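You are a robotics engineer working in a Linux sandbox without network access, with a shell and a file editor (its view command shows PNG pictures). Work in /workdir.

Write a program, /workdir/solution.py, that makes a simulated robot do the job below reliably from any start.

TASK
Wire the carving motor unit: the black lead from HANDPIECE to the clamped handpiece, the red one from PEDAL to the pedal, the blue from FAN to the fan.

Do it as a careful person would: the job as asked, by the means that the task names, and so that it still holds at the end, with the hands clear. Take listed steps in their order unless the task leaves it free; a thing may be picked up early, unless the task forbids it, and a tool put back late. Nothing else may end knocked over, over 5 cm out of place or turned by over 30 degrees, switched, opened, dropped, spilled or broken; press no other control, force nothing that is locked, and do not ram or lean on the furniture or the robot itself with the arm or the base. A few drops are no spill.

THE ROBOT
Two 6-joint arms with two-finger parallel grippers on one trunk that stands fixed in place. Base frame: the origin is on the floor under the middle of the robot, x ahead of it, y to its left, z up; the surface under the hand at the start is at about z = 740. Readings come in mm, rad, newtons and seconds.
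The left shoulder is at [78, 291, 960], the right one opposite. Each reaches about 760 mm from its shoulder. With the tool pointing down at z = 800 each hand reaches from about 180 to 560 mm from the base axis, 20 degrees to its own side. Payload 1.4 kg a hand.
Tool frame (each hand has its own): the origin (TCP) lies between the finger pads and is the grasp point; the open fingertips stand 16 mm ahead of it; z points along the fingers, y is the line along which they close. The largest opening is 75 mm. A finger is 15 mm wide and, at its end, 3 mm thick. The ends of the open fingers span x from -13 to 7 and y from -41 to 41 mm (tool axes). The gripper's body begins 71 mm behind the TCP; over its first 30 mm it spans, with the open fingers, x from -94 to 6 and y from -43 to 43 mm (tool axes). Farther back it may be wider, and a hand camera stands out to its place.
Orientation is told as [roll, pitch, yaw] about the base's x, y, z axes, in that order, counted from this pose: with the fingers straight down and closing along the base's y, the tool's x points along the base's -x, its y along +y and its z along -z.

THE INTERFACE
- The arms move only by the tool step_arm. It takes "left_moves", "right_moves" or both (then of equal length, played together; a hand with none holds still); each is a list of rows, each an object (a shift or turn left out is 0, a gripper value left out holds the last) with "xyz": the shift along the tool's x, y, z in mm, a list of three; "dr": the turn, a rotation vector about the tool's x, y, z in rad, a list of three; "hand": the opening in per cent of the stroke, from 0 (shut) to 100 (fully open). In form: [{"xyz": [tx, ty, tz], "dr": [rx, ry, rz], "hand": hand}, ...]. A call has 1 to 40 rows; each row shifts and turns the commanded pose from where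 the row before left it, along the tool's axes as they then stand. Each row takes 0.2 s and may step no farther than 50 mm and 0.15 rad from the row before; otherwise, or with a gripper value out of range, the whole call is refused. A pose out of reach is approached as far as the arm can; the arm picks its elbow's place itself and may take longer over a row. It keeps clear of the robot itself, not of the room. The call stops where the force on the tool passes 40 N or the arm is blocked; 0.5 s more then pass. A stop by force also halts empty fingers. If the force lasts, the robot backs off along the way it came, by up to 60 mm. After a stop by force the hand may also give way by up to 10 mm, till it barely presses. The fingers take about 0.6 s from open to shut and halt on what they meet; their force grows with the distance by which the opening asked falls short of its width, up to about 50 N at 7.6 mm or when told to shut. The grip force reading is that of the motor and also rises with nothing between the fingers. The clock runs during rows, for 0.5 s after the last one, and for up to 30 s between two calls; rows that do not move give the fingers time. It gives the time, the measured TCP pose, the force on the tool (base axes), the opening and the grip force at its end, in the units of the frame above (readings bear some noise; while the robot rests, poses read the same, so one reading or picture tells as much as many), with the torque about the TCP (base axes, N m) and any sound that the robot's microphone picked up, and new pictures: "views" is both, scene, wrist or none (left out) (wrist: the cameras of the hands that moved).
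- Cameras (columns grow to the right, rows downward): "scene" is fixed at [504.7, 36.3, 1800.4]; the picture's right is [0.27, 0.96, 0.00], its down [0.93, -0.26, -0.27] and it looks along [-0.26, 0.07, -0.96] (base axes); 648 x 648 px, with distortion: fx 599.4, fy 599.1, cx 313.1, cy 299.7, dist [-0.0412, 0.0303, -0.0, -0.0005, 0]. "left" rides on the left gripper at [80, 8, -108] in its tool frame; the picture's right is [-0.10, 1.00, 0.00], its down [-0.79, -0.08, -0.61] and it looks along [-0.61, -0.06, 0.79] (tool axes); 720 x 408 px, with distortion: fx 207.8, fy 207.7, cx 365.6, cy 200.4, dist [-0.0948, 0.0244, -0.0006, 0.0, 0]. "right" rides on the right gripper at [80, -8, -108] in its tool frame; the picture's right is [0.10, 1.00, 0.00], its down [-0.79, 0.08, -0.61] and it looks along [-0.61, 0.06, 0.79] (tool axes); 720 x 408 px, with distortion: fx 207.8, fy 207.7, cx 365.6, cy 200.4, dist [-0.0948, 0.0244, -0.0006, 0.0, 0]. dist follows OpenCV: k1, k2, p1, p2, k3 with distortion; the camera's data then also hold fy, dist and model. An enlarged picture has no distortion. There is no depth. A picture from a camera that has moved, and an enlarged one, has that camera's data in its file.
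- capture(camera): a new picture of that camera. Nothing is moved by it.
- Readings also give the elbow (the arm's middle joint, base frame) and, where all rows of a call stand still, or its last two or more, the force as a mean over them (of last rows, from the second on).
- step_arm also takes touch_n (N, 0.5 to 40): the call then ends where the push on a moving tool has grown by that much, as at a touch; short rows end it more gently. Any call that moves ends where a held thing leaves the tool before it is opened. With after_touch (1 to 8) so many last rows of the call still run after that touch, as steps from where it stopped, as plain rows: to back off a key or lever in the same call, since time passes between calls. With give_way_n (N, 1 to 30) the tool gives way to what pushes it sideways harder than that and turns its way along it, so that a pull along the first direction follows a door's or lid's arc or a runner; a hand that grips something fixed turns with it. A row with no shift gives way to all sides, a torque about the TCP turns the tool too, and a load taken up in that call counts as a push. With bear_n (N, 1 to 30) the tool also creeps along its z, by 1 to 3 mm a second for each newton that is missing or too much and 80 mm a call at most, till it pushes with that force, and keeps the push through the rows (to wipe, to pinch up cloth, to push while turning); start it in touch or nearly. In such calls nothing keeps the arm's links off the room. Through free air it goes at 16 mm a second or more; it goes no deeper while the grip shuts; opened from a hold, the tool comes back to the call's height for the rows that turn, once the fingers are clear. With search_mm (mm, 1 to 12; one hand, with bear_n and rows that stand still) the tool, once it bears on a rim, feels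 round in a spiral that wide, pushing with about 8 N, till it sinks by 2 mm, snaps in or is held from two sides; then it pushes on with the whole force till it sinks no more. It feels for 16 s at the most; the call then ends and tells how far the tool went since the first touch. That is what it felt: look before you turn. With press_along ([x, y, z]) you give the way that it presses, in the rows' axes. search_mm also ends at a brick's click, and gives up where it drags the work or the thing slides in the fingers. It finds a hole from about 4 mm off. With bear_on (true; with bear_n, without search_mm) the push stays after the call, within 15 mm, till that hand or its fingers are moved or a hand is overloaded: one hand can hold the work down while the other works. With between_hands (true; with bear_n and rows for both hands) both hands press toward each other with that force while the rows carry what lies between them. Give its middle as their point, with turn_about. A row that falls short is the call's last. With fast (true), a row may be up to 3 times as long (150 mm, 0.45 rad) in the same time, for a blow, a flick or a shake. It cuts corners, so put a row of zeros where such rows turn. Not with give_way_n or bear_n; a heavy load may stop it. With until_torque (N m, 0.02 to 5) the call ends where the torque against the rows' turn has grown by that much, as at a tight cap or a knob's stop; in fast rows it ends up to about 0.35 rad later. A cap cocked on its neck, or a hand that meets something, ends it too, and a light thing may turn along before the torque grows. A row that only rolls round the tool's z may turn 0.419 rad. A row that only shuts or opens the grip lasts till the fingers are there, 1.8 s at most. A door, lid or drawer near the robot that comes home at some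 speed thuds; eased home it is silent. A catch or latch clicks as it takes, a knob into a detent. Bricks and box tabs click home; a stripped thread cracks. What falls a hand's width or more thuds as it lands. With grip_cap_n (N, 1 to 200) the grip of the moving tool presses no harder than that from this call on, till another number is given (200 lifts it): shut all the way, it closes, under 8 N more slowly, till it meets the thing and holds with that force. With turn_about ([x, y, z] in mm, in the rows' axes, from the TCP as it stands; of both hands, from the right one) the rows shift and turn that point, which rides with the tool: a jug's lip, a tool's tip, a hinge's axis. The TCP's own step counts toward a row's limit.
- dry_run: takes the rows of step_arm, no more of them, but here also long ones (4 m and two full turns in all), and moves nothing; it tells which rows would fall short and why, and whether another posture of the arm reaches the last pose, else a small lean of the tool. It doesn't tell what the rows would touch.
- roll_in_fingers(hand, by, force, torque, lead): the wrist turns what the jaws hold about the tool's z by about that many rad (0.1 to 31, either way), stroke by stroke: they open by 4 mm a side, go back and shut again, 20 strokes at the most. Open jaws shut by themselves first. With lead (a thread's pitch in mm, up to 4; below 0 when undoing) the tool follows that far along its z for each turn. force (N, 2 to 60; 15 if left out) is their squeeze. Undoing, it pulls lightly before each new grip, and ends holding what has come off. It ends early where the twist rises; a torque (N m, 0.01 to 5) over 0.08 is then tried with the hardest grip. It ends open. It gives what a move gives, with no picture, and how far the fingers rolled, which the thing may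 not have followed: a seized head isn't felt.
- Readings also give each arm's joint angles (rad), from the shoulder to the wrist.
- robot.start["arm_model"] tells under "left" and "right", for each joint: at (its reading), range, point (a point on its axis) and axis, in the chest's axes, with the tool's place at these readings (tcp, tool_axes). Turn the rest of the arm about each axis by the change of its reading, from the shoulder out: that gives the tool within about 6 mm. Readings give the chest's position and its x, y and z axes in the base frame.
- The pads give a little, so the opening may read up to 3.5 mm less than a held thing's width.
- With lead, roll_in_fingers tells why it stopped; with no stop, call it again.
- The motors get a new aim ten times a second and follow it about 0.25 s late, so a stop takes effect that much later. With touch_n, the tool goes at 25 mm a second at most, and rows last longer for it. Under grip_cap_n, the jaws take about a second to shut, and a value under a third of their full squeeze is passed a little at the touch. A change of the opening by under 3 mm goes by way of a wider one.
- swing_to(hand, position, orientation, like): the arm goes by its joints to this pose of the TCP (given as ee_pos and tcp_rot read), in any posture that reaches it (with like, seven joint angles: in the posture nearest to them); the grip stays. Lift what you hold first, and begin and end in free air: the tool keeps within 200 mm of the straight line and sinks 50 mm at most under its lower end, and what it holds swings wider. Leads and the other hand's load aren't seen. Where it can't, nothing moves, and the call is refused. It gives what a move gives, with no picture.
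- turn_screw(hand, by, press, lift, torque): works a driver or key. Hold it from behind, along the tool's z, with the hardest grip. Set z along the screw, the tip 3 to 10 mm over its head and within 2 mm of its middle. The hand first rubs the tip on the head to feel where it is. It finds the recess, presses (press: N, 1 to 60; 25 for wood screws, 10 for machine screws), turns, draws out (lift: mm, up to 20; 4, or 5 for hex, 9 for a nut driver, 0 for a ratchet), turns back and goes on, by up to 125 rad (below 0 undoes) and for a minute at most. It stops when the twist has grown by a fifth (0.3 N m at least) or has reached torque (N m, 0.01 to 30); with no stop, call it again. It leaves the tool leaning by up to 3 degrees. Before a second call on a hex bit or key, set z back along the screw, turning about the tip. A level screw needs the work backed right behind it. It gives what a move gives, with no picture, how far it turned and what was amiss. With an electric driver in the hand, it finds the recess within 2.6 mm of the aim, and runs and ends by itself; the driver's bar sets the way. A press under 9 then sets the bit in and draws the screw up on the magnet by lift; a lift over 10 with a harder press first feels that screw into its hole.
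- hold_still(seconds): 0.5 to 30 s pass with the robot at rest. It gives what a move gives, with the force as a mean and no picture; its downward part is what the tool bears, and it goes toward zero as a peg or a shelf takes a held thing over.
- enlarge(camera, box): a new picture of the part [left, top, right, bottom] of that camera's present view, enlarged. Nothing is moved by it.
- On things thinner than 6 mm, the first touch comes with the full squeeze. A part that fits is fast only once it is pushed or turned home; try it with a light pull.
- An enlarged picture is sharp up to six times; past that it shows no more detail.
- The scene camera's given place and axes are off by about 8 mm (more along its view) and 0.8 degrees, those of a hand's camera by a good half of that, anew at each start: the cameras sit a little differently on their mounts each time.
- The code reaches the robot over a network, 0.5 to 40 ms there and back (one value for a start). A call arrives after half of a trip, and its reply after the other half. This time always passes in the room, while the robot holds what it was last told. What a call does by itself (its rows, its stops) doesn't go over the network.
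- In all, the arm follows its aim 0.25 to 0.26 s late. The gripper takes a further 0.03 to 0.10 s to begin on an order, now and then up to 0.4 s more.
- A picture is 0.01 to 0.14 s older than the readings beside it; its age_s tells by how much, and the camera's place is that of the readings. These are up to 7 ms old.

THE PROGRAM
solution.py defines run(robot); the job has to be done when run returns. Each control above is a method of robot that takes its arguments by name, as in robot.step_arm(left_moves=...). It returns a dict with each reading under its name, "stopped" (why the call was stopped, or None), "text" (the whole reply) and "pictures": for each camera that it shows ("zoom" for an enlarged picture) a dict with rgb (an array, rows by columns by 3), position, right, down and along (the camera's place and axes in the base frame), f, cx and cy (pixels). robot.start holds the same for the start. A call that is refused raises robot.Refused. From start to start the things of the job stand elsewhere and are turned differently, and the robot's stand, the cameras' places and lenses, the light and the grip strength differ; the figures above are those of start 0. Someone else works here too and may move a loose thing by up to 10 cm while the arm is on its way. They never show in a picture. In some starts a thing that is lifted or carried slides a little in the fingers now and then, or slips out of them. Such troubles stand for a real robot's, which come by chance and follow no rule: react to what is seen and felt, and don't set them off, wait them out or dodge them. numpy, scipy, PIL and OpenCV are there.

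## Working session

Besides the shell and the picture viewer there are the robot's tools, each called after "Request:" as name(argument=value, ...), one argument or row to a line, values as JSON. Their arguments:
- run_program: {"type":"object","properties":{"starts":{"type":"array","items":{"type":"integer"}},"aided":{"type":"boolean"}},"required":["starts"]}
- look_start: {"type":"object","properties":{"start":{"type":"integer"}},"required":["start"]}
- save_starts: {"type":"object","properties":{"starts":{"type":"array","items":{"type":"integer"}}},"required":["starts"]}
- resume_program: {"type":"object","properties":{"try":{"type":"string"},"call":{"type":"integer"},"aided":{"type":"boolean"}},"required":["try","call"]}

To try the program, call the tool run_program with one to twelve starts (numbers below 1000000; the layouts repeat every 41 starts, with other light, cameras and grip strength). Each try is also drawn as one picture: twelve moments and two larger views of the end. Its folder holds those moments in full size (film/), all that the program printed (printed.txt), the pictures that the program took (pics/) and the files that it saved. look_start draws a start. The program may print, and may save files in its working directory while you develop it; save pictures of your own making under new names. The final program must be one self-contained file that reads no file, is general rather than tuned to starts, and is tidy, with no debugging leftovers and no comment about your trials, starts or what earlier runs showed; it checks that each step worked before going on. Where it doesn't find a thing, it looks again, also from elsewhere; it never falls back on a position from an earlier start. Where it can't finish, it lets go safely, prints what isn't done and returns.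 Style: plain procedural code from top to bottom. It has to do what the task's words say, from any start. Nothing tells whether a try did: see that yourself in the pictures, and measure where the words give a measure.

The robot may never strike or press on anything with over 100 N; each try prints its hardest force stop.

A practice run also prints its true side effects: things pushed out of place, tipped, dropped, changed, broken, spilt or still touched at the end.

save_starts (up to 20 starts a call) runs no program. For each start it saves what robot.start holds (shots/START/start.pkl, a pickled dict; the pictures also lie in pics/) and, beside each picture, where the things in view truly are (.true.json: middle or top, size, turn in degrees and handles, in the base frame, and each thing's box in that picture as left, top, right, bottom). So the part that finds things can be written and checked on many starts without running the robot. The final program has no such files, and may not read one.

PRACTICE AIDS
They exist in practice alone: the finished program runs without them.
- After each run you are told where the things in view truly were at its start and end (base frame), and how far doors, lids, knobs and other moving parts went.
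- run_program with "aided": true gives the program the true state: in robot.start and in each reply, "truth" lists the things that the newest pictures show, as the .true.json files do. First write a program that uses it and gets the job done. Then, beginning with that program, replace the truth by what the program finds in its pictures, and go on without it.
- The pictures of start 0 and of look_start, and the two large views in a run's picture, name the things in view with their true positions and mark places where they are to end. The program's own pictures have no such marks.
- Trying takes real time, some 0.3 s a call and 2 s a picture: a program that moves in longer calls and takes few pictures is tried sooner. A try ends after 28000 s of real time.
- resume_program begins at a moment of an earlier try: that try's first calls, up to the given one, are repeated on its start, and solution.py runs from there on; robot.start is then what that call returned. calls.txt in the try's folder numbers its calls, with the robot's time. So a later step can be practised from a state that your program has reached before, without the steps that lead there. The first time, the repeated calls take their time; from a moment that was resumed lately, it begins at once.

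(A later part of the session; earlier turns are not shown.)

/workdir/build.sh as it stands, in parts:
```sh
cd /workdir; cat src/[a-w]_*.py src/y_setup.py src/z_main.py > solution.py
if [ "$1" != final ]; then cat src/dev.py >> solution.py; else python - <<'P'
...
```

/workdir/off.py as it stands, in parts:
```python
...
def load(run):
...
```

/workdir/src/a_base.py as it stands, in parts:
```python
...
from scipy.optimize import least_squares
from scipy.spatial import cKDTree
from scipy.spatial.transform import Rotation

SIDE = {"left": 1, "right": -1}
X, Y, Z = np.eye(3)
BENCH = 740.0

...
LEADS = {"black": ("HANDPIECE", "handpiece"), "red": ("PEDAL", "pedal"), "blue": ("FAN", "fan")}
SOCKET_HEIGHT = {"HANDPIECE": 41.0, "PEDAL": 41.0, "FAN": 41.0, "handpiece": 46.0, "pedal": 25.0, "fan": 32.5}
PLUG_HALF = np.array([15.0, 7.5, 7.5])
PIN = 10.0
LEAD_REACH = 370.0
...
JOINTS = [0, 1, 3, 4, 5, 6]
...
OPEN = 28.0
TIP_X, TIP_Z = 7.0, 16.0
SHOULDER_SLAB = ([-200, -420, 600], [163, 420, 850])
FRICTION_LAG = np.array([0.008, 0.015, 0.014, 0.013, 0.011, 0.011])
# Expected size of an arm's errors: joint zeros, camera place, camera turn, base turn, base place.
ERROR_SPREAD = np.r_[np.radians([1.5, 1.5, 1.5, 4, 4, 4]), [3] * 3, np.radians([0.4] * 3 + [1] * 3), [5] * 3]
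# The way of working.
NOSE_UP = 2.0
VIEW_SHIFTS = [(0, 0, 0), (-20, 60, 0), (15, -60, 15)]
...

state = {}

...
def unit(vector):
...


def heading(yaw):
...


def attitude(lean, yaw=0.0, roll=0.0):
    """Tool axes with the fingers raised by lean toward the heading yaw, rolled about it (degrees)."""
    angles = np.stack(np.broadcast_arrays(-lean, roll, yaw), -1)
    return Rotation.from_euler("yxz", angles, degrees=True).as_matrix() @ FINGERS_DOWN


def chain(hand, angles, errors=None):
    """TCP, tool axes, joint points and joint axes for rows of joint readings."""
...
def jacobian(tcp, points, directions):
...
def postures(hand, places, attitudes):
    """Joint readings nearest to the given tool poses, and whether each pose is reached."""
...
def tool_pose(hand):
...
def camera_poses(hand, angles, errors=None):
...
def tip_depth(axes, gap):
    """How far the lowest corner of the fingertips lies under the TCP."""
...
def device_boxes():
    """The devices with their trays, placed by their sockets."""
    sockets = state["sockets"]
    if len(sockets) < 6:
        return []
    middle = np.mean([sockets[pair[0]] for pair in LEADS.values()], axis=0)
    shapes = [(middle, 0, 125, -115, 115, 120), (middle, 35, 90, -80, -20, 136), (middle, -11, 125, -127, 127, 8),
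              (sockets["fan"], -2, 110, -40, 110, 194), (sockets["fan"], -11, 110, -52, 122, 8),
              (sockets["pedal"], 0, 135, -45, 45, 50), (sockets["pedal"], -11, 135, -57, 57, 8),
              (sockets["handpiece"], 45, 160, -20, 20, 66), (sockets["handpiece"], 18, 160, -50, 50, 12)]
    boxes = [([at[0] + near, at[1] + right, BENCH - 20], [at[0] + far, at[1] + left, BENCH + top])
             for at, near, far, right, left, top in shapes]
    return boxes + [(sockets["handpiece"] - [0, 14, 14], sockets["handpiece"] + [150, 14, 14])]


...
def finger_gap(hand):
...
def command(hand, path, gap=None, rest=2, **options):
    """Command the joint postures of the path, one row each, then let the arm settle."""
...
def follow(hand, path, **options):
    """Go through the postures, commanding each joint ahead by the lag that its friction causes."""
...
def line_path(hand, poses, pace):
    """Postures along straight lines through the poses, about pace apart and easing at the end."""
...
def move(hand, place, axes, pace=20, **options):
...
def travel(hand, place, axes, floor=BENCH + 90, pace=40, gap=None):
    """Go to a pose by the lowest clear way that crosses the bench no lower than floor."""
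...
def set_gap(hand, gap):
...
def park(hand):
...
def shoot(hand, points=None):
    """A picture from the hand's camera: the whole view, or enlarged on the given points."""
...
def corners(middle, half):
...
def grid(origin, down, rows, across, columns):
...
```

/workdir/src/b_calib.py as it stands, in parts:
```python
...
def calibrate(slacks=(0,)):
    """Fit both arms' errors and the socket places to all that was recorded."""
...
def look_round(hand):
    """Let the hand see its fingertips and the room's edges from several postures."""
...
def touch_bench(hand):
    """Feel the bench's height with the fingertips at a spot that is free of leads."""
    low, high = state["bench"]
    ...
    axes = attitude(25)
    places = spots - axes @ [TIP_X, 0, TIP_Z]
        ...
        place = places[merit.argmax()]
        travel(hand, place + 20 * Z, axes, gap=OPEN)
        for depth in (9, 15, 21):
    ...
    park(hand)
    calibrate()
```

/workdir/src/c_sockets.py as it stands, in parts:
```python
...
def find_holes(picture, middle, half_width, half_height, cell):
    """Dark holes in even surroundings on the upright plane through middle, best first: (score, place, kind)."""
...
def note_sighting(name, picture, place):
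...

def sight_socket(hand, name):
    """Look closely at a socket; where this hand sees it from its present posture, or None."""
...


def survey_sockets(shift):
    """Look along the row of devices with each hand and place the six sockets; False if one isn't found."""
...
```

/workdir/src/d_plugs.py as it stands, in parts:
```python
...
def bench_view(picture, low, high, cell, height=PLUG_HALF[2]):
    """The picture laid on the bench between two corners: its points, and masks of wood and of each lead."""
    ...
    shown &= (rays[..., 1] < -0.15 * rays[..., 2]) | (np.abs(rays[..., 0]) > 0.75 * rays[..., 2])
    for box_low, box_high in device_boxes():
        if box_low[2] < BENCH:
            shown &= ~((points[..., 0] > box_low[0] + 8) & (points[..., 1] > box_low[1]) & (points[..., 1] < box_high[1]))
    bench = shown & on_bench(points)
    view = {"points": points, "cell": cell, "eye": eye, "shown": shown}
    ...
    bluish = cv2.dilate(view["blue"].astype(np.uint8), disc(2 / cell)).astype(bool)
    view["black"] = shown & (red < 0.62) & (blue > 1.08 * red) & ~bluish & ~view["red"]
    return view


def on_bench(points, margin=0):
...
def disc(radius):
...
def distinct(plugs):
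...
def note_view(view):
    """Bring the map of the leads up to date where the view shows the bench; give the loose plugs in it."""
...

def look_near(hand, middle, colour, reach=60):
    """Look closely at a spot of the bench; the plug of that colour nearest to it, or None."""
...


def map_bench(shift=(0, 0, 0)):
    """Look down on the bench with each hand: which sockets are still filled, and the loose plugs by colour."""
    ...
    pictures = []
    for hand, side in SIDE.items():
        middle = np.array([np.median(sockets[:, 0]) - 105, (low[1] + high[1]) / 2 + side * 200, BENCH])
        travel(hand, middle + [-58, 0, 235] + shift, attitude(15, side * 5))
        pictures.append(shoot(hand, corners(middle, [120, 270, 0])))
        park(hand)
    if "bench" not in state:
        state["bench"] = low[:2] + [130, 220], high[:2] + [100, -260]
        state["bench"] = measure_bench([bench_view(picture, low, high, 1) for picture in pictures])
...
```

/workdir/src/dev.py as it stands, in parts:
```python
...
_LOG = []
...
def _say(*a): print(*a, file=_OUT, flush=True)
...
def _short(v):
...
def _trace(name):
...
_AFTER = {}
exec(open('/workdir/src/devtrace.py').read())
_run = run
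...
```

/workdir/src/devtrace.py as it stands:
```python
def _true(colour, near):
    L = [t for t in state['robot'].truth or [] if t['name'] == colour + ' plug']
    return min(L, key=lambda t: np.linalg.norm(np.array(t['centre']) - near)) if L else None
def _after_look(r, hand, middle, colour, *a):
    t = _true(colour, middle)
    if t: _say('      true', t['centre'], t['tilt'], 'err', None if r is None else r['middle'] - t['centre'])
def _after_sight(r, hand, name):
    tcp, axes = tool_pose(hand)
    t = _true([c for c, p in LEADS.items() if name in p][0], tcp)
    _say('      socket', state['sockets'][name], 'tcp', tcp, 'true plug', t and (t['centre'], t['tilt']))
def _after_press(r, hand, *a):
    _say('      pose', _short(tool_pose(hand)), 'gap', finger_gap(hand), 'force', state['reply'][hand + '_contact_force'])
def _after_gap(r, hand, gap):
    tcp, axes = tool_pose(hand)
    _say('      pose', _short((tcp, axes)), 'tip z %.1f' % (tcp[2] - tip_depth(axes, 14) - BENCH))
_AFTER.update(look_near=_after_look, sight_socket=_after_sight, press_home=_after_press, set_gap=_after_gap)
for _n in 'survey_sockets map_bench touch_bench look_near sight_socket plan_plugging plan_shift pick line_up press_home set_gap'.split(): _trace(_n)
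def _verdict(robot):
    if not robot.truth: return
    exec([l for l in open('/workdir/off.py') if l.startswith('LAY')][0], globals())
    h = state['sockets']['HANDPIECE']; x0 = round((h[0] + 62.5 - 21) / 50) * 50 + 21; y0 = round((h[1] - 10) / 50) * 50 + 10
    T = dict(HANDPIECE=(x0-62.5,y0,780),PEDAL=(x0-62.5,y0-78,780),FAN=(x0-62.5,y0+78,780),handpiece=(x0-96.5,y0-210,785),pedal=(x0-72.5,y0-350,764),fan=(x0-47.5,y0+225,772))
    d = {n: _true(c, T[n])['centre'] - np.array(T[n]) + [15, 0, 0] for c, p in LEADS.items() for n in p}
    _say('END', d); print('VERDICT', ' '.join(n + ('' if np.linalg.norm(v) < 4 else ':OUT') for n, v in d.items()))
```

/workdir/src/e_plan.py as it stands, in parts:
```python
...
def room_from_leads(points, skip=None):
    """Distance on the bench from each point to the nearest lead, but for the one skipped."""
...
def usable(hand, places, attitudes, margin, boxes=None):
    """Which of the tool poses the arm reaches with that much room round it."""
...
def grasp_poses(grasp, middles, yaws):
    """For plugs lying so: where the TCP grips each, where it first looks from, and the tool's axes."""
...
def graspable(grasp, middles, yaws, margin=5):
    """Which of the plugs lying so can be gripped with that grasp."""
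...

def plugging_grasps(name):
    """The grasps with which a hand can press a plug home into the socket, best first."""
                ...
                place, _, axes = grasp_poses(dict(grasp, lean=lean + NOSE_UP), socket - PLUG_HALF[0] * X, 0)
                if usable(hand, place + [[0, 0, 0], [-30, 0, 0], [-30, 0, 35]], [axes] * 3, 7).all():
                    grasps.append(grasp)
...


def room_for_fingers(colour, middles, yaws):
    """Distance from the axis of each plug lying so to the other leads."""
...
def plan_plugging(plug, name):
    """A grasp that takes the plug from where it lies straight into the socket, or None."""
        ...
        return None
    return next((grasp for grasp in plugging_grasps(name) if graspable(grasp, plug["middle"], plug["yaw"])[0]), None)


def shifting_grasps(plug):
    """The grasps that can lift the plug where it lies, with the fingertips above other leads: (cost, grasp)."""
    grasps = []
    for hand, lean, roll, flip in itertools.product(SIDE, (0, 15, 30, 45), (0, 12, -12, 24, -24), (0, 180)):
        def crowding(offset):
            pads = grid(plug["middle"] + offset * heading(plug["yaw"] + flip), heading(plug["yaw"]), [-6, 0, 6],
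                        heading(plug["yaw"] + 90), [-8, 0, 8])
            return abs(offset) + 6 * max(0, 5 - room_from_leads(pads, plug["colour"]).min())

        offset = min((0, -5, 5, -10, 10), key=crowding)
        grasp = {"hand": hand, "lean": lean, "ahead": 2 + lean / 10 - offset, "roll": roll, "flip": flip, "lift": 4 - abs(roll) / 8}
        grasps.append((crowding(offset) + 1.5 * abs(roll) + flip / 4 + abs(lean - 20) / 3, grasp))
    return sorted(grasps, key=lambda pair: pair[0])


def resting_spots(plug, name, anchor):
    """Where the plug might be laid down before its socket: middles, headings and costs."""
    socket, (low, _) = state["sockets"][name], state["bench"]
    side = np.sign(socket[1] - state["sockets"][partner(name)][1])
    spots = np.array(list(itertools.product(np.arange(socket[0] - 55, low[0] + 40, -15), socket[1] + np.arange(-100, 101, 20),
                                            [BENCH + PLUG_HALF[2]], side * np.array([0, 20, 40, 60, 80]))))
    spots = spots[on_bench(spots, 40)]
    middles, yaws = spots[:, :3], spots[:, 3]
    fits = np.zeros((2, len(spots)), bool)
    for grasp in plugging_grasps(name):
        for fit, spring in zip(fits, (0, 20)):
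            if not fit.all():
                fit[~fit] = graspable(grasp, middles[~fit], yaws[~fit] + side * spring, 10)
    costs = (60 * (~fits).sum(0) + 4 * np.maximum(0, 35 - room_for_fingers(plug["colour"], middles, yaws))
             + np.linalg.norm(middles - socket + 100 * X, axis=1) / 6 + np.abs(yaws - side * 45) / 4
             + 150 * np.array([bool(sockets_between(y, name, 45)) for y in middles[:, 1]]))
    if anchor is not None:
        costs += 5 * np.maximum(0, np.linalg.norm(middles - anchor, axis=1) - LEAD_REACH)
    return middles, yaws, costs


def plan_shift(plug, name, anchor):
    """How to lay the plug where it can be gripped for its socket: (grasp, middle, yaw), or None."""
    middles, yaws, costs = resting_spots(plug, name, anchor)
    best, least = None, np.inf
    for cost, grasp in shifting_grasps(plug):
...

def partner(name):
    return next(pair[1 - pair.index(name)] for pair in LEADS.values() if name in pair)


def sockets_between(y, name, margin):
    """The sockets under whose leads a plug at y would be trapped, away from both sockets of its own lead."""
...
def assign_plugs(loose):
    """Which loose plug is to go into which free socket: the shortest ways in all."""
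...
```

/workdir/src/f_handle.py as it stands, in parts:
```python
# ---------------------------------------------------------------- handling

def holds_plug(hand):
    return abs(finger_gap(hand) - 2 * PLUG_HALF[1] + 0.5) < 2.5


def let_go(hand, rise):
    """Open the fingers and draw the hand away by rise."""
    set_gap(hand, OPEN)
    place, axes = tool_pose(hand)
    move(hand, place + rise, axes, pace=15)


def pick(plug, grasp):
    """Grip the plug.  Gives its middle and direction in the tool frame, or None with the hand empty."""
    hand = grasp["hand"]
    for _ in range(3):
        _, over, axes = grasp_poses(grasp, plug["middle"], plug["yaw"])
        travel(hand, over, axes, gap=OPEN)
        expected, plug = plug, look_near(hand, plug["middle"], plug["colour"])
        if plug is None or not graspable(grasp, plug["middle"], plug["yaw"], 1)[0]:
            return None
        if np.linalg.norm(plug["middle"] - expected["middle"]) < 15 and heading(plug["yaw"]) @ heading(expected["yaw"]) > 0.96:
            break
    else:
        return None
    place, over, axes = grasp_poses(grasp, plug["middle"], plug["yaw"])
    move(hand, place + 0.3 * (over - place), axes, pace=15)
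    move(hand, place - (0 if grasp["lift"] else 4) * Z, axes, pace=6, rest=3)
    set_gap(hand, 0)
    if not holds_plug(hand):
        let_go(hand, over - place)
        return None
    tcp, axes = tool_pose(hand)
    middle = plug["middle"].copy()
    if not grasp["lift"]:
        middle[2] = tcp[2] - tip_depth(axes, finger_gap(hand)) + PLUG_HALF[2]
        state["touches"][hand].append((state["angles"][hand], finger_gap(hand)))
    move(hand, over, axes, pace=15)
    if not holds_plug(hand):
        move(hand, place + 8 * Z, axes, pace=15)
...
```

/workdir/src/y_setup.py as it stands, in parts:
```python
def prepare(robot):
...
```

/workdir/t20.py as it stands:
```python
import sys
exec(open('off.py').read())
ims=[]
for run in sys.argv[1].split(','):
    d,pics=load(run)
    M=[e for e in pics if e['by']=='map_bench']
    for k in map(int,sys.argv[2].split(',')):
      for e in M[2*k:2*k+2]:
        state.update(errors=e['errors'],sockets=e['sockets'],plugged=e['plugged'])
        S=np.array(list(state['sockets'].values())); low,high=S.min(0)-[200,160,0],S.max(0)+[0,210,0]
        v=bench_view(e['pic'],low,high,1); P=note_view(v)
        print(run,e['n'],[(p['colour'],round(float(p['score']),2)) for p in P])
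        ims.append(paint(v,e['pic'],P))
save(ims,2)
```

View /workdir/tmp/m.png

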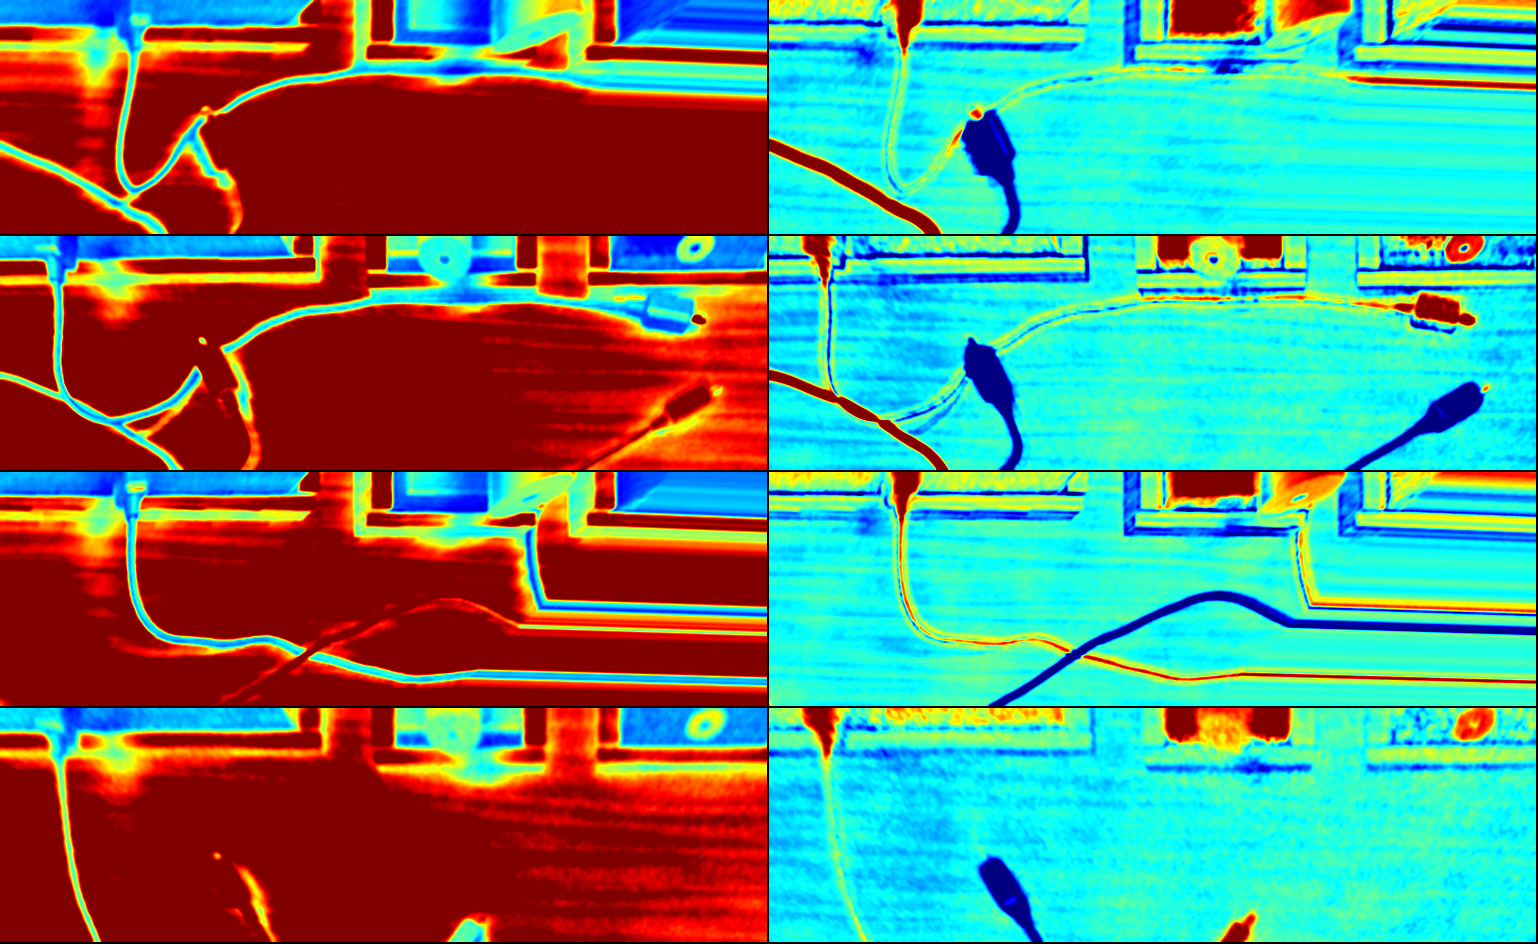

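```bash
cd /workdir && python - <<'P'
import re
def sub(f,a,b,n=1):
    s=open(f).read(); assert a in s,(f,a); open(f,'w').write(s.replace(a,b) if n==0 else s.replace(a,b,n))
def between(f,a,b,new):
    s=open(f).read(); i=s.index(a); j=s.index(b,i) if b else len(s); open(f,'w').write(s[:i]+new+s[j:])
A,C,D,E='src/a_base.py','src/c_sockets.py','src/d_plugs.py','src/e_plan.py'
sub(A,'from scipy.spatial import cKDTree\n','from scipy.sparse.csgraph import dijkstra\nfrom scipy.spatial import cKDTree, distance_matrix\n')
sub(A,'SIDE = {"left": 1, "right": -1}\n','SIDE = {"left": 1, "right": -1}\nOTHER = {"left": "right", "right": "left"}\n')
sub(A,'# Expected size','STIFFNESS = 1000 * np.array([80, 80, 80, 13, 10, 10])\n# Expected size')
between(A,'NOSE_UP = ','state = {}','''NOSE_UP = 1.0
CARRY = BENCH + 140
VIEW_SHIFTS = [(0, 0, 0), (-20, 60, 0), (15, -60, 15)]
SIGHTING_PLACES = [(-20, 27, 32), (-20, -27, 32), (-35, 40, 55), (-35, -40, 55)]
AIMS = [(0, 1), (-3, 1), (3, 1), (0, 4.5), (0, -2.5), (-4, 4.5), (4, 4.5), (-6, 0), (6, 0)]
ROUNDS = 16

''')
sub(A,'-127, 127, 8)','-127, 127, 3)'); sub(A,'-52, 122, 8)','-52, 122, 3)'); sub(A,'-57, 57, 8)','-57, 57, 3)')
sub(A,'(sockets["handpiece"], 18, 160, -50, 50, 12)]','(sockets["handpiece"], 22, 160, -40, 40, 12),\n              (sockets["handpiece"], 13, 160, -50, 50, 3)]')
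between(D,'    for box_low, box_high in device_boxes():','    bench = shown','''    shown &= ~at_devices(points, -5)
''')
sub(D,'''    view["black"] = shown & (red < 0.62) & (blue > 1.08 * red) & ~bluish & ~view["red"]
    return view
''','''    dark = (red < 0.62) & (blue > 1.2 * red) | (red < 0.56) & ~at_devices(points, 11) & on_bench(points, 2)
    view["black"] = shown & dark & ~bluish & ~view["red"]
    for colour in LEADS:
        labels, _ = ndimage.label(cv2.morphologyEx(view[colour].astype(np.uint8), cv2.MORPH_OPEN, disc(1 / cell)))
        view[colour] = (labels > 0) & (np.bincount(labels.ravel())[labels] > 40 / cell ** 2)
    return view


def at_devices(points, margin):
    """Which points lie on the devices' ground, its front moved out by margin."""
    return np.any([(points[..., 0] > low[0] - margin) & (points[..., 1] > low[1] - 4) & (points[..., 1] < high[1] + 4)
                   for low, high in device_boxes() if low[2] < BENCH], axis=0)
''')
between(D,'def look_near','def map_bench','''def stretch_near(colour, middle, yaw):
    """The stretch of mapped cable nearest to a point, given like a plug that heads roughly toward yaw."""
    points, centre = state["map"][colour], middle[:2]
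    for _ in range(3):
        distances = np.linalg.norm(points - centre, axis=1)
        near = points[distances < min(distances.min(initial=99), 30) + 11]
        if len(near) < 8:
            return None
        centre = near.mean(0)
    way = np.linalg.svd(near - centre, full_matrices=False)[2][0]
    way = way if way @ heading(yaw)[:2] > 0 else -way
    return {"colour": colour, "cable": True, "middle": np.r_[centre, BENCH + PLUG_HALF[2]], "yaw": bearing(way)}


def look_near(hand, plug, reach=60):
    """Look closely at where a plug or stretch of cable should lie; how it lies, or None."""
    colour, middle = plug["colour"], plug["middle"]
    picture = shoot(hand, corners(middle, [reach, reach, 0]))
    seen = note_view(bench_view(picture, middle - 1.5 * reach, middle + 1.5 * reach, 0.5))
    if "cable" in plug:
        return stretch_near(colour, middle, plug["yaw"])
    seen = [other for other in seen if other["colour"] == colour and np.linalg.norm(other["middle"] - middle) < reach]
    return min(seen, key=lambda other: np.linalg.norm(other["middle"] - middle) - 100 * other["score"], default=None)


''')
between(D,'    for hand, side in SIDE.items():\n        middle = np.array([np.median','    if "bench" not in','''    for hand in sorted(SIDE, key=lambda hand: tool_pose(hand)[0][2]):
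        middle = np.array([np.median(sockets[:, 0]) - 105, (low[1] + high[1]) / 2 + SIDE[hand] * 200, BENCH])
        travel(hand, middle + [-58, 0, 235] + shift, attitude(15, SIDE[hand] * 5))
        pictures.append(shoot(hand, corners(middle, [120, 270, 0])))
''')
sub(A,'def attitude(','''def bearing(vector):
    return np.degrees(np.arctan2(vector[..., 1], vector[..., 0]))


def attitude(''')
sub('src/b_calib.py','''        travel(hand, place + 20 * Z, axes, gap=OPEN)''','''        park(OTHER[hand])
        travel(hand, place + 20 * Z, axes, gap=OPEN)''')
sub('src/b_calib.py','''                break
    park(hand)
    calibrate()''','''                break
    calibrate()''')
between(C,'def sight_socket','def survey_sockets','''def sight_socket(hand, name, tip, axes):
    """Look at a socket past the held plug, from both sides; where this hand finds it, or None."""
    sightings = state["sightings"][hand]
    first = len(sightings)
    for number, offset in enumerate(SIGHTING_PLACES):
        if number == 2 and len(sightings) > first or not holds_plug(hand):
            break
        travel(hand, state["sockets"][name] + offset - axes @ tip, axes, floor=BENCH if number else CARRY, pace=25)
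        picture = shoot(hand, corners(state["sockets"][name], [0, 35, 35]))
        for _, place, _ in find_holes(picture, state["sockets"][name], 14, 14, 0.3)[:1]:
            note_sighting(name, picture, place)
    if len(sightings) == first:
        return None
    calibrate()
    _, angles, rays = zip(*sightings[first:])
    eyes, cameras = camera_poses(hand, np.array(angles))
    pulls = [np.eye(3) - np.outer(camera @ ray, camera @ ray) for camera, ray in zip(cameras, rays)] + [0.02 * np.eye(3)]
    return np.linalg.solve(sum(pulls), sum(pull @ point for pull, point in zip(pulls, [*eyes, state["sockets"][name]])))


''')
between(E,'def shifting_grasps','def partner','''def shifting_grasps(plug):
    """The grasps that can lift the plug where it lies, with the fingertips above other leads: (cost, grasp)."""
    crowding = {}
    for offset in (0, -5, 5, -9, 9):
        pads = grid(plug["middle"], heading(plug["yaw"]), np.array([-6, 0, 6]) + offset, heading(plug["yaw"] + 90), [-8, 0, 8])
        crowding[offset] = abs(offset) + 6 * max(0, 5 - room_from_leads(pads, plug["colour"]).min())
    offset = min(crowding, key=crowding.get)
    grasps = []
    for hand, lean, roll, flip, lift in itertools.product(SIDE, (0, 15, 30, 45), (0, 12, -12, 24, -24), (0, 180), (4, 8.5)):
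        grasp = {"hand": hand, "lean": lean, "ahead": 2 + lean / 10 + (offset if flip else -offset),
                 "roll": roll, "flip": flip, "lift": lift - abs(roll) / 8}
        grasps.append((1.5 * abs(roll) + flip / 4 + abs(lean - 20) / 3 + 20 * (lift - 4), grasp))
    return sorted(grasps, key=lambda pair: pair[0])


def resting_spots(plug, name, anchor):
    """Where the plug might be laid down before its socket: middles, headings and costs."""
    socket, (low, _) = state["sockets"][name], state["bench"]
    side = np.sign(socket[1] - state["sockets"][partner(name)][1])
    spots = np.array(list(itertools.product(np.arange(socket[0] - 55, low[0] + 40, -15), socket[1] + np.arange(-100, 101, 20),
                                            [BENCH + PLUG_HALF[2]], side * np.arange(-20, 81, 20))))
    spots = spots[on_bench(spots, 40)]
    middles, yaws = spots[:, :3], spots[:, 3]
    fits = np.zeros((3, len(spots)), bool)
    for grasp in plugging_grasps(name):
        for fit, spring in zip(fits, (0, -15, 15)):
            if not fit.all():
                fit[~fit] = graspable(grasp, middles[~fit], yaws[~fit] + spring, 10)
    # A lead that bows toward the robot lies at rest with its plug turned the more, the nearer its ends are.
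    span = np.linalg.norm(middles - anchor, axis=1)
    at_rest = bearing(middles - anchor) - side * np.minimum(90, (490 - span) / 2.8)
    costs = (40 * (~fits).sum(0) + 3 * np.maximum(0, 30 - room_for_fingers(plug["colour"], middles, yaws))
             + np.linalg.norm(middles - socket + 75 * X, axis=1) / 3 + np.abs(yaws - at_rest) / 3
             + np.abs(middles[:, 1] - plug["middle"][1]) / 4 + 5 * np.maximum(0, span - LEAD_REACH)
             + 150 * np.array([bool(sockets_between(y, name, 45)) for y in middles[:, 1]]))
    return middles, yaws, costs


def plan_shift(plug, name, anchor):
    """How to lay the plug where it can be gripped for its socket: the grasp and the plug as laid, or None."""
    middles, yaws, costs = resting_spots(plug, name, anchor)
    best, least = None, np.inf
    for cost, grasp in shifting_grasps(plug):
        hopeful = np.flatnonzero(costs + cost < least)
        if len(hopeful) and surely_graspable(grasp, plug):
            hopeful = hopeful[graspable(dict(grasp, roll=0), middles[hopeful], yaws[hopeful], 8)]
            if len(hopeful):
                spot = hopeful[costs[hopeful].argmin()]
                best, least = (grasp, dict(plug, middle=middles[spot], yaw=yaws[spot])), cost + costs[spot]
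    return best


def plan_haul(colour, plug, name, anchor):
    """How to draw a hidden or badly placed plug out by its cable: (stretch, grasp, stretch as laid), or None."""
    points = np.unique(np.round(state["map"][colour] / 4) * 4, axis=0)
    points = points[~at_devices(points, 0)]
    if len(points) < 10:
        return None
    gaps = distance_matrix(points, points)

    def along_from(point):
        return dijkstra(gaps * np.maximum(1, gaps / 12), indices=np.linalg.norm(points - point[:2], axis=1).argmin())

    end = np.r_[plug["middle"][:2] if plug else points[along_from(anchor).argmax()], BENCH]
    way = (state["sockets"][name] - 100 * X - end) * [2, 1, 0]
    pulls = np.array([length * heading(bearing(way) + swerve) for length in (110, 80, 50) for swerve in (0, 25, -25)])
    along = along_from(end)
    for index in np.argsort(np.abs(along - 35) + 8 * np.maximum(0, 18 - room_from_leads(points, colour)))[::5]:
        stretch = stretch_near(colour, points[index], bearing(end[:2] - points[index]))
        for lean, flip, hand in itertools.product((15, 35, 0) if stretch else (), (0, 180), SIDE):
            grasp = {"hand": hand, "lean": lean, "ahead": 0, "roll": 0, "flip": flip, "lift": 0}
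            if on_bench(stretch["middle"], 12) and surely_graspable(grasp, stretch):
                spots = stretch["middle"] + pulls
                good = graspable(grasp, spots, [stretch["yaw"]] * len(spots), 10) & on_bench(spots, 30)
                if good.any():
                    return stretch, grasp, dict(stretch, middle=spots[good.argmax()])
    return None


''')
sub(E,'def plugging_grasps','''def surely_graspable(grasp, plug):
    return graspable(grasp, [plug["middle"]] * 2, [plug["yaw"] - 3, plug["yaw"] + 3]).all()


def plugging_grasps''')
sub(E,'if graspable(grasp, plug["middle"], plug["yaw"])[0]), None)','if surely_graspable(grasp, plug)), None)')
sub(E,'place + [[0, 0, 0], [-30, 0, 0], [-30, 0, 35]], [axes] * 3, 7)','place + [[0, 0, 0], [-30, 0, 0], [-30, 27, 32], [-30, -27, 32]], [axes] * 4, 7)')
open('src/f_handle.py','w').write('''# ---------------------------------------------------------------- handling

def holds_plug(hand):
    return abs(finger_gap(hand) - 2 * PLUG_HALF[1] + 0.5) < 2.5


def holds(hand, thing):
    return 2 < finger_gap(hand) < 18 if "cable" in thing else holds_plug(hand)


def let_go(hand, rise):
    """Open the fingers and draw the hand away by rise."""
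    set_gap(hand, OPEN)
    place, axes = tool_pose(hand)
    move(hand, place + rise, axes, pace=15)


def approach(plug, grasp):
    """Bring the hand over the plug, following it if it lies elsewhere; how to grip it then, or None."""
    hand = grasp["hand"]
    park(OTHER[hand])
    for _ in range(3):
        _, over, axes = grasp_poses(grasp, plug["middle"], plug["yaw"])
        travel(hand, over, axes, gap=OPEN)
        expected, plug = plug, look_near(hand, plug)
        if plug is None:
            break
        yaws = plug["yaw"] + np.array([0, 5, -5, 10, -10])
        good = graspable(grasp, [plug["middle"]] * len(yaws), yaws, 1)
        if not good.any():
            break
        plug["yaw"] = yaws[good.argmax()]
        if np.linalg.norm(plug["middle"] - expected["middle"]) < 15 and heading(plug["yaw"]) @ heading(expected["yaw"]) > 0.96:
            return plug
    return None


def pick(plug, grasp):
    """Grip the plug and lift it.  Gives its middle and direction in the tool frame, or None with the hand empty."""
    hand, plug = grasp["hand"], approach(plug, grasp)
    if plug is None:
        return None
    place, over, axes = grasp_poses(grasp, plug["middle"], plug["yaw"])
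    move(hand, place + 0.3 * (over - place), axes, pace=15)
    move(hand, place - (1 if grasp["lift"] else 6) * Z, axes, pace=6, rest=3)
    set_gap(hand, 0)
    if not holds(hand, plug):
        let_go(hand, over - place)
        return None
    tcp, axes = tool_pose(hand)
    middle = np.r_[plug["middle"][:2], tcp[2] - tip_depth(axes, finger_gap(hand)) + GRIP_HEIGHT]
    move(hand, over, axes, pace=15)
    if not holds(hand, plug):
        move(hand, place + 20 * Z, axes, pace=15)
        let_go(hand, over - place)
        return None
    return (middle - tcp) @ axes * [1, 0, 1], unit(heading(plug["yaw"]) @ axes * [1, 0, 1])


def lay_down(grasp, plug, floor=CARRY):
    """Lay what is held as plug tells, coming in from behind so that the cable trails; how it then lies, or None."""
    hand = grasp["hand"]
    place, over, axes = grasp_poses(dict(grasp, roll=0), plug["middle"], plug["yaw"])
    behind = over - np.array([60, 40, 20, 0])[:, None] * heading(plug["yaw"])
    good = usable(hand, behind, [axes] * len(behind), 10) | [False, False, False, True]
    travel(hand, behind[-1 if "cable" in plug else good.argmax()], axes, floor=floor, pace=25)
    if holds(hand, plug):
        follow(hand, line_path(hand, [(place + 12 * Z, axes), (place, axes)], 12))
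        let_go(hand, over - place)
    else:
        set_gap(hand, OPEN)
    return look_near(hand, plug)


def pin_place(hand, tip):
    tcp, axes = tool_pose(hand)
    return tcp + axes @ tip


def line_up(hand, tip, target, axes):
    """Glide the pin's tip along the socket's axis to the target; gives how far beside it the tip ends."""
    offset = np.zeros(3)
    for _ in range(4):
        place = target + offset - axes @ tip
        follow(hand, line_path(hand, [(place - 16 * X, axes), (place, axes)], 6), rest=4)
        miss = (pin_place(hand, tip) - target) * [0, 1, 1]
        if np.linalg.norm(miss) < 1.2:
            break
        offset = np.clip(offset - 0.7 * miss, -6, 6)
    return np.linalg.norm(miss)


def press_home(hand, tip, hole, axes):
    """Feel for the socket with the lined-up plug, press till it snaps and try it with a light pull; True if it holds."""
    ahead = state["command"][hand] - state["angles"][hand]
    heard = len(state["sounds"])

    def push(depths, forces):
        """Aim the tip at these depths, with the soft joints commanded ahead by what these forces bend them."""
        angles, _ = postures(hand, hole + np.outer(depths, X) - axes @ tip, [axes] * len(depths))
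        tcp, now, points, directions = chain(hand, angles)
        bend = jacobian(tcp + now @ tip, points, directions)[:, 0] * np.array(forces)[:, None] / STIFFNESS
        command(hand, angles + ahead + bend)
        return pin_place(hand, tip) - hole

    def snapped():
        return "snap" in state["sounds"][heard:].split("pop")[-1]

    for depth in np.arange(-2, 19, 2.5):
        at = push([depth], [0.3])
        if depth - at[0] > 2:
            break
    else:
        return False
    for force in (4, 8, 12, 15, 18, 22):
        at = push(at[0] + np.array([1, 2]), [force - 2, force])
        if snapped() or np.linalg.norm(at[1:]) > 6:
            break
    seated = push(at[0] - np.array([0.1, 0.25]) * force, [force / 2, 0])[0]
    if not snapped():
        return False
    pulled = push([seated - 1], [-3])[0]
    push([seated], [0])
    return snapped() and pulled > seated - 4


def plug_in(hand, name, grip):
    """Carry the held plug to the socket and press it in; True once it has snapped in and is let go."""
    middle, direction = grip
    tip = middle + (PLUG_HALF[0] + PIN) * direction
    axes = attitude(np.degrees(np.arctan2(direction[2], -direction[0])) + NOSE_UP)
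    socket = sight_socket(hand, name, tip, axes)
    for aim in AIMS:
        if socket is None or not holds_plug(hand):
            break
        hole = socket + [0, *aim]
        if line_up(hand, tip, hole - 5 * X, axes) < 4 and holds_plug(hand) and press_home(hand, tip, hole, axes):
            state["plugged"].add(name)
            let_go(hand, np.array([-15, 0, 60]))
            return True
        place, now = tool_pose(hand)
        move(hand, place + (hole - pin_place(hand, tip) - 16) * X, now, pace=8, rest=0)
    return False


def anchor_of(name, assigned):
    """Where the other end of the socket's lead is, or else is to go."""
    other = partner(name)
    return assigned[other]["middle"] if other in assigned else state["sockets"][other] - 40 * X


def shift(plug, name, anchor):
    """Lay the plug before its socket; gives it as it then lies, or None."""
    plan = plan_shift(plug, name, anchor)
    if plan is None:
        return haul(plug, name, anchor)
    return pick(plug, plan[0]) and lay_down(*plan)


def haul(plug, name, anchor):
    """Draw the plug for this socket, seen or not, toward the open bench by its cable."""
    colour = next(colour for colour, pair in LEADS.items() if name in pair)
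    plan = plan_haul(colour, plug, name, anchor)
    if plan and pick(*plan[:2]):
        lay_down(*plan[1:], floor=BENCH)


def connect(plug, name, anchor, lay_first):
    """Take the plug into the socket, laying it elsewhere first if it can't be gripped for that as it lies."""
    grasp = None if lay_first else plan_plugging(plug, name)
    if grasp is None:
        plug = shift(plug, name, anchor)
        grasp = plug and plan_plugging(plug, name)
    grip = grasp and pick(plug, grasp)
    if grip and not plug_in(grasp["hand"], name, grip):
        middles, yaws, costs = resting_spots(plug, name, anchor)
        spot = np.argmin(costs + 1000 * ~graspable(grasp, middles, yaws, 8))
        lay_down(grasp, dict(plug, middle=middles[spot], yaw=yaws[spot]), floor=BENCH + 70)


''')
open('src/z_main.py','w').write('''def wire_up():
    """Fill the sockets in their order, looking the bench over before each step and after the last."""
    tries, tidied, unseen = (dict.fromkeys(ORDER, 0) for _ in range(3))
    view = VIEW_SHIFTS[0]
    for _ in range(ROUNDS):
        assigned = assign_plugs(map_bench(view))
        name = next((name for name in ORDER if name not in state["plugged"]), None)
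        if name is None:
            return
        view = VIEW_SHIFTS[0]
        trapped = [other for other, plug in assigned.items()
                   if name in sockets_between(plug["middle"][1], other, 10) and tidied[other] < 2]
        if trapped:
            tidied[trapped[-1]] += 1
            shift(assigned[trapped[-1]], trapped[-1], anchor_of(trapped[-1], assigned))
        elif name not in assigned:
            unseen[name] += 1
            view = VIEW_SHIFTS[unseen[name] % len(VIEW_SHIFTS)]
            if unseen[name] > 1:
                haul(None, name, anchor_of(name, assigned))
        else:
            tries[name] += 1
            if tries[name] % 5:
                connect(assigned[name], name, anchor_of(name, assigned), lay_first=tries[name] % 5 == 3)
            else:
                haul(None, name, anchor_of(name, assigned))


def run(robot):
    prepare(robot)
    for hand in SIDE:
        park(hand)
    for hand in SIDE:
        look_round(hand)
    if any(survey_sockets(np.array(offset)) for offset in VIEW_SHIFTS):
        map_bench()
        for hand in SIDE:
            touch_bench(hand)
        wire_up()
    for hand in sorted(SIDE, key=lambda hand: tool_pose(hand)[0][2]):
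        park(hand)
    for name in ORDER:
        if name not in state["plugged"]:
            print("Not done: no plug is in the socket", name)


''')
sub(A,'SOCKET_HEIGHT =','ORDER = [name for pair in LEADS.values() for name in pair]\nSOCKET_HEIGHT =')
sub(A,'SHOULDER_SLAB =','GRIP_HEIGHT = 5.5\nSHOULDER_SLAB =')
open('ed.py','w').write('''def sub(f,a,b,n=1):
    s=open(f).read(); assert a in s,(f,a); open(f,'w').write(s.replace(a,b) if n==0 else s.replace(a,b,n))
def between(f,a,b,new):
    s=open(f).read(); i=s.index(a); j=s.index(b,i) if b else len(s); open(f,'w').write(s[:i]+new+s[j:])
A,B,C,D,E,F,S,M=['/workdir/src/%s.py'%n for n in 'a_base b_calib c_sockets d_plugs e_plan f_handle y_setup z_main'.split()]
''')
open('src/devtrace.py','w').write('''def _true(colour, near):
    L = [t for t in state['robot'].truth or [] if t['name'] == colour + ' plug']
    return min(L, key=lambda t: np.linalg.norm(np.array(t['centre']) - near)) if L else None
def _tsock():
    h = state['sockets']['HANDPIECE']; x0 = round((h[0] + 62.5 - 21) / 50) * 50 + 21; y0 = round((h[1] - 10) / 50) * 50 + 10
    return {k: np.array(v) for k, v in dict(HANDPIECE=(x0-62.5,y0,780),PEDAL=(x0-62.5,y0-78,780),FAN=(x0-62.5,y0+78,780),handpiece=(x0-96.5,y0-210,785),pedal=(x0-72.5,y0-350,764),fan=(x0-47.5,y0+225,772)).items()}
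def _after_look(r, hand, plug, *a):
    t = _true(plug['colour'], plug['middle'])
    if t: _say('      true', t['centre'], t['tilt'], 'err', None if r is None else r['middle'] - t['centre'])
def _after_line(r, hand, tip, target, axes):
    name = min(state['sockets'], key=lambda n: np.linalg.norm(state['sockets'][n] - target))
    e = dict(kind='aim', n=state['robot'].n, name=name, hand=hand, tip=tip, target=target, pose=tool_pose(hand), true=None, tsock=_tsock()[name], sock=state['sockets'][name])
    if state['robot'].truth:
        shoot(hand, corners(target, [30, 30, 20]))
        t = e['true'] = _true([c for c, p in LEADS.items() if name in p][0], target)
        if t: _say('      true tip', np.array(t['centre']) + [25, 0, 0] - _tsock()[name], t['tilt'], 'model', pin_place(hand, tip) - state['sockets'][name])
    _LOG.append(e)
def _after_press(r, hand, tip, hole, axes):
    aim = [e for e in _LOG if e['kind'] == 'aim'][-1]; aim['ok'] = r
    calls = [e for e in _LOG if e['kind'] == 'call' and e['n'] > aim['n'] and e['name'] == 'step_arm']
    tcp, ax, _, _ = chain(hand, np.array([c['reply'][hand + '_joint angles'] for c in calls])[:, JOINTS])
    aim['path'] = tcp + ax @ tip - hole
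    _say('      path', ' '.join('%.1f,%.0f,%.0f%s' % (*p, '*' * ('heard' in c['reply'])) for p, c in zip(aim['path'], calls)))
def _after_gap(r, hand, gap):
    tcp, axes = tool_pose(hand)
    _say('      pose', _short((tcp, axes)), 'tip z %.1f' % (tcp[2] - tip_depth(axes, 14) - BENCH))
_AFTER.update(look_near=_after_look, line_up=_after_line, press_home=_after_press, set_gap=_after_gap)
for _n in 'survey_sockets map_bench look_near sight_socket plan_plugging plan_shift plan_haul pick line_up press_home set_gap'.split(): _trace(_n)
def _verdict(robot):
    aims = [e for e in _LOG if e['kind'] == 'aim']
    print('t=%.0f' % state['reply']['time'], 'maps', sum(e['kind'] == 'pic' and e['by'] == 'map_bench' for e in _LOG) // 2, 'presses', [sum(e['name'] == n for e in aims) for n in ORDER])
''')
P
sh build.sh && python t20.py 012_start8,012_start17,012_start0 5 && cat > t23.py <<'P'
exec(open('off.py').read())
for run,k,name in [('012_start8',5,'handpiece'),('012_start17',6,'handpiece'),('012_start0',5,'fan'),('012_start0',1,'FAN'),('012_start17',1,'FAN'),('012_start17',1,'PEDAL'),('012_start12',1,'HANDPIECE')]:
    d,pics=load(run)
    M=[e for e in pics if e['by']=='map_bench']; P=[]
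    state['map']={c:np.zeros((0,2)) for c in LEADS}
    for e in M[2*k:2*k+2]:
        state.update(errors=e['errors'],sockets=e['sockets'],plugged=e['plugged'])
        S=np.array(list(state['sockets'].values())); low,high=S.min(0)-[260,220,0],S.max(0)+[0,260,0]
        P+=note_view(bench_view(e['pic'],low,high,1))
    loose={c:distinct([p for p in P if p['colour']==c])[:len(set(pair)-state['plugged'])] for c,pair in LEADS.items()}
    a=assign_plugs(loose); colour=[c for c,p in LEADS.items() if name in p][0]
    print(run,name,state['sockets'][name],a.get(name))
    t=time.time()
    if name in a: print('  shift',plan_shift(a[name],name,anchor_of(name,a)),round(time.time()-t,1))
    t=time.time(); print('  haul',plan_haul(colour,a.get(name),name,anchor_of(name,a)),round(time.time()-t,1))
P
python t23.py | sed -e "s/np.float[0-9]*//g; s/array//g; s/'//g; s/\(\.[0-9]\)[0-9]*/\1/g"
```

```text
012_start8 121 [('red', 0.85), ('blue', 0.82), ('blue', 0.81)]
012_start8 124 [('black', 0.83), ('red', 0.9), ('red', 0.8), ('blue', 0.8)]
012_start17 152 [('red', 0.88), ('blue', 0.9), ('blue', 0.85)]
012_start17 155 [('red', 0.88), ('red', 0.79)]
012_start0 151 [('red', 0.88), ('blue', 0.82)]
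012_start0 154 [('black', 0.84), ('red', 0.93), ('red', 0.89)]
012_start8 handpiece [ 431.3 -201.3  785.8] {colour: black, score: (0.8), middle: ([ 428.3, -331.1,  747.5]), yaw: (-97.5)}
  shift ({hand: right, lean: 0, ahead: 2.0, roll: 12, flip: 0, lift: 2.5}, {colour: black, score: (0.8), middle: ([ 376.3, -241.3,  747.5]), yaw: (-20.0)}) 1.8
  haul ({colour: black, cable: True, middle: ([ 436.5, -270.6,  747.5]), yaw: (-93.7)}, {hand: right, lean: 15, ahead: 0, roll: 0, flip: 180, lift: 0}, {colour: black, cable: True, middle: ([ 345. , -209.4,  747.5]), yaw: (-93.7)}) 0.9
012_start17 handpiece [370.5 -98.7 785.3] None
  haul ({colour: black, cable: True, middle: ([320.9,  96.6, 747.5]), yaw: (60.8)}, {hand: right, lean: 35, ahead: 0, roll: 0, flip: 0, lift: 0}, {colour: black, cable: True, middle: ([297. , -10.8, 747.5]), yaw: (60.8)}) 0.9
012_start0 fan [473.1 338.5 772.7] {colour: blue, score: (0.8), middle: ([398.4, 289.8, 747.5]), yaw: (-33.0)}
  shift ({hand: left, lean: 30, ahead: 5.0, roll: 0, flip: 0, lift: 4.0}, {colour: blue, score: (0.8), middle: ([403.1, 318.5, 747.5]), yaw: (0.0)}) 1.5
  haul ({colour: blue, cable: True, middle: ([372.4, 306. , 747.5]), yaw: (-32.7)}, {hand: left, lean: 15, ahead: 0, roll: 0, flip: 0, lift: 0}, {colour: blue, cable: True, middle: ([293.1, 382.3, 747.5]), yaw: (-32.7)}) 0.0
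012_start0 FAN [458.9 190.1 780.7] {colour: blue, score: (0.8), middle: ([421. ,   4. , 747.5]), yaw: (-72.0)}
  shift ({hand: left, lean: 15, ahead: 3.5, roll: 12, flip: 0, lift: 2.5}, {colour: blue, score: (0.8), middle: ([373.9, 170.1, 747.5]), yaw: (-80.0)}) 1.5
  haul ({colour: blue, cable: True, middle: ([408.9,  36.9, 747.5]), yaw: (-73.0)}, {hand: right, lean: 0, ahead: 0, roll: 0, flip: 180, lift: 0}, {colour: blue, cable: True, middle: ([314.9,  94. , 747.5]), yaw: (-73.0)}) 0.6
012_start17 FAN [406.9 193.6 780.9] {colour: blue, score: (0.8), middle: ([259.4,  -4.3, 747.5]), yaw: (-96.0)}
  shift ({hand: left, lean: 30, ahead: 5.0, roll: 0, flip: 0, lift: 4.0}, {colour: blue, score: (0.8), middle: ([351.9, 173.6, 747.5]), yaw: (-0.0)}) 1.6
  haul ({colour: blue, cable: True, middle: ([263.8,  28.9, 747.5]), yaw: (-96.9)}, {hand: left, lean: 15, ahead: 0, roll: 0, flip: 0, lift: 0}, {colour: blue, cable: True, middle: ([311.4, 128. , 747.5]), yaw: (-96.9)}) 0.0
012_start17 PEDAL [408.8  35.1 780.6] {colour: red, score: (0.9), middle: ([369.4, 121.7, 747.5]), yaw: (75.0)}
  shift ({hand: right, lean: 45, ahead: 6.5, roll: -12, flip: 0, lift: 2.5}, {colour: red, score: (0.9), middle: ([353.8,  15.1, 747.5]), yaw: (60.0)}) 2.3
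  haul ({colour: red, cable: True, middle: ([353.6,  60.8, 747.5]), yaw: (76.7)}, {hand: right, lean: 35, ahead: 0, roll: 0, flip: 0, lift: 0}, {colour: red, cable: True, middle: ([264.1,  -3.1, 747.5]), yaw: (76.7)}) 1.3
012_start12 HANDPIECE [560.9 163.3 780.7] {colour: black, score: (0.8), middle: ([413.5, 305.4, 747.5]), yaw: (90.0)}
  shift ({hand: left, lean: 15, ahead: 3.5, roll: 0, flip: 0, lift: 4.0}, {colour: black, score: (0.8), middle: ([415.9, 183.3, 747.5]), yaw: (60.0)}) 2.3
  haul ({colour: black, cable: True, middle: ([413.4, 268.8, 747.5]), yaw: (89.3)}, {hand: left, lean: 15, ahead: 0, roll: 0, flip: 0, lift: 0}, {colour: black, cable: True, middle: ([474.6, 177.4, 747.5]), yaw: (89.3)}) 0.1
```

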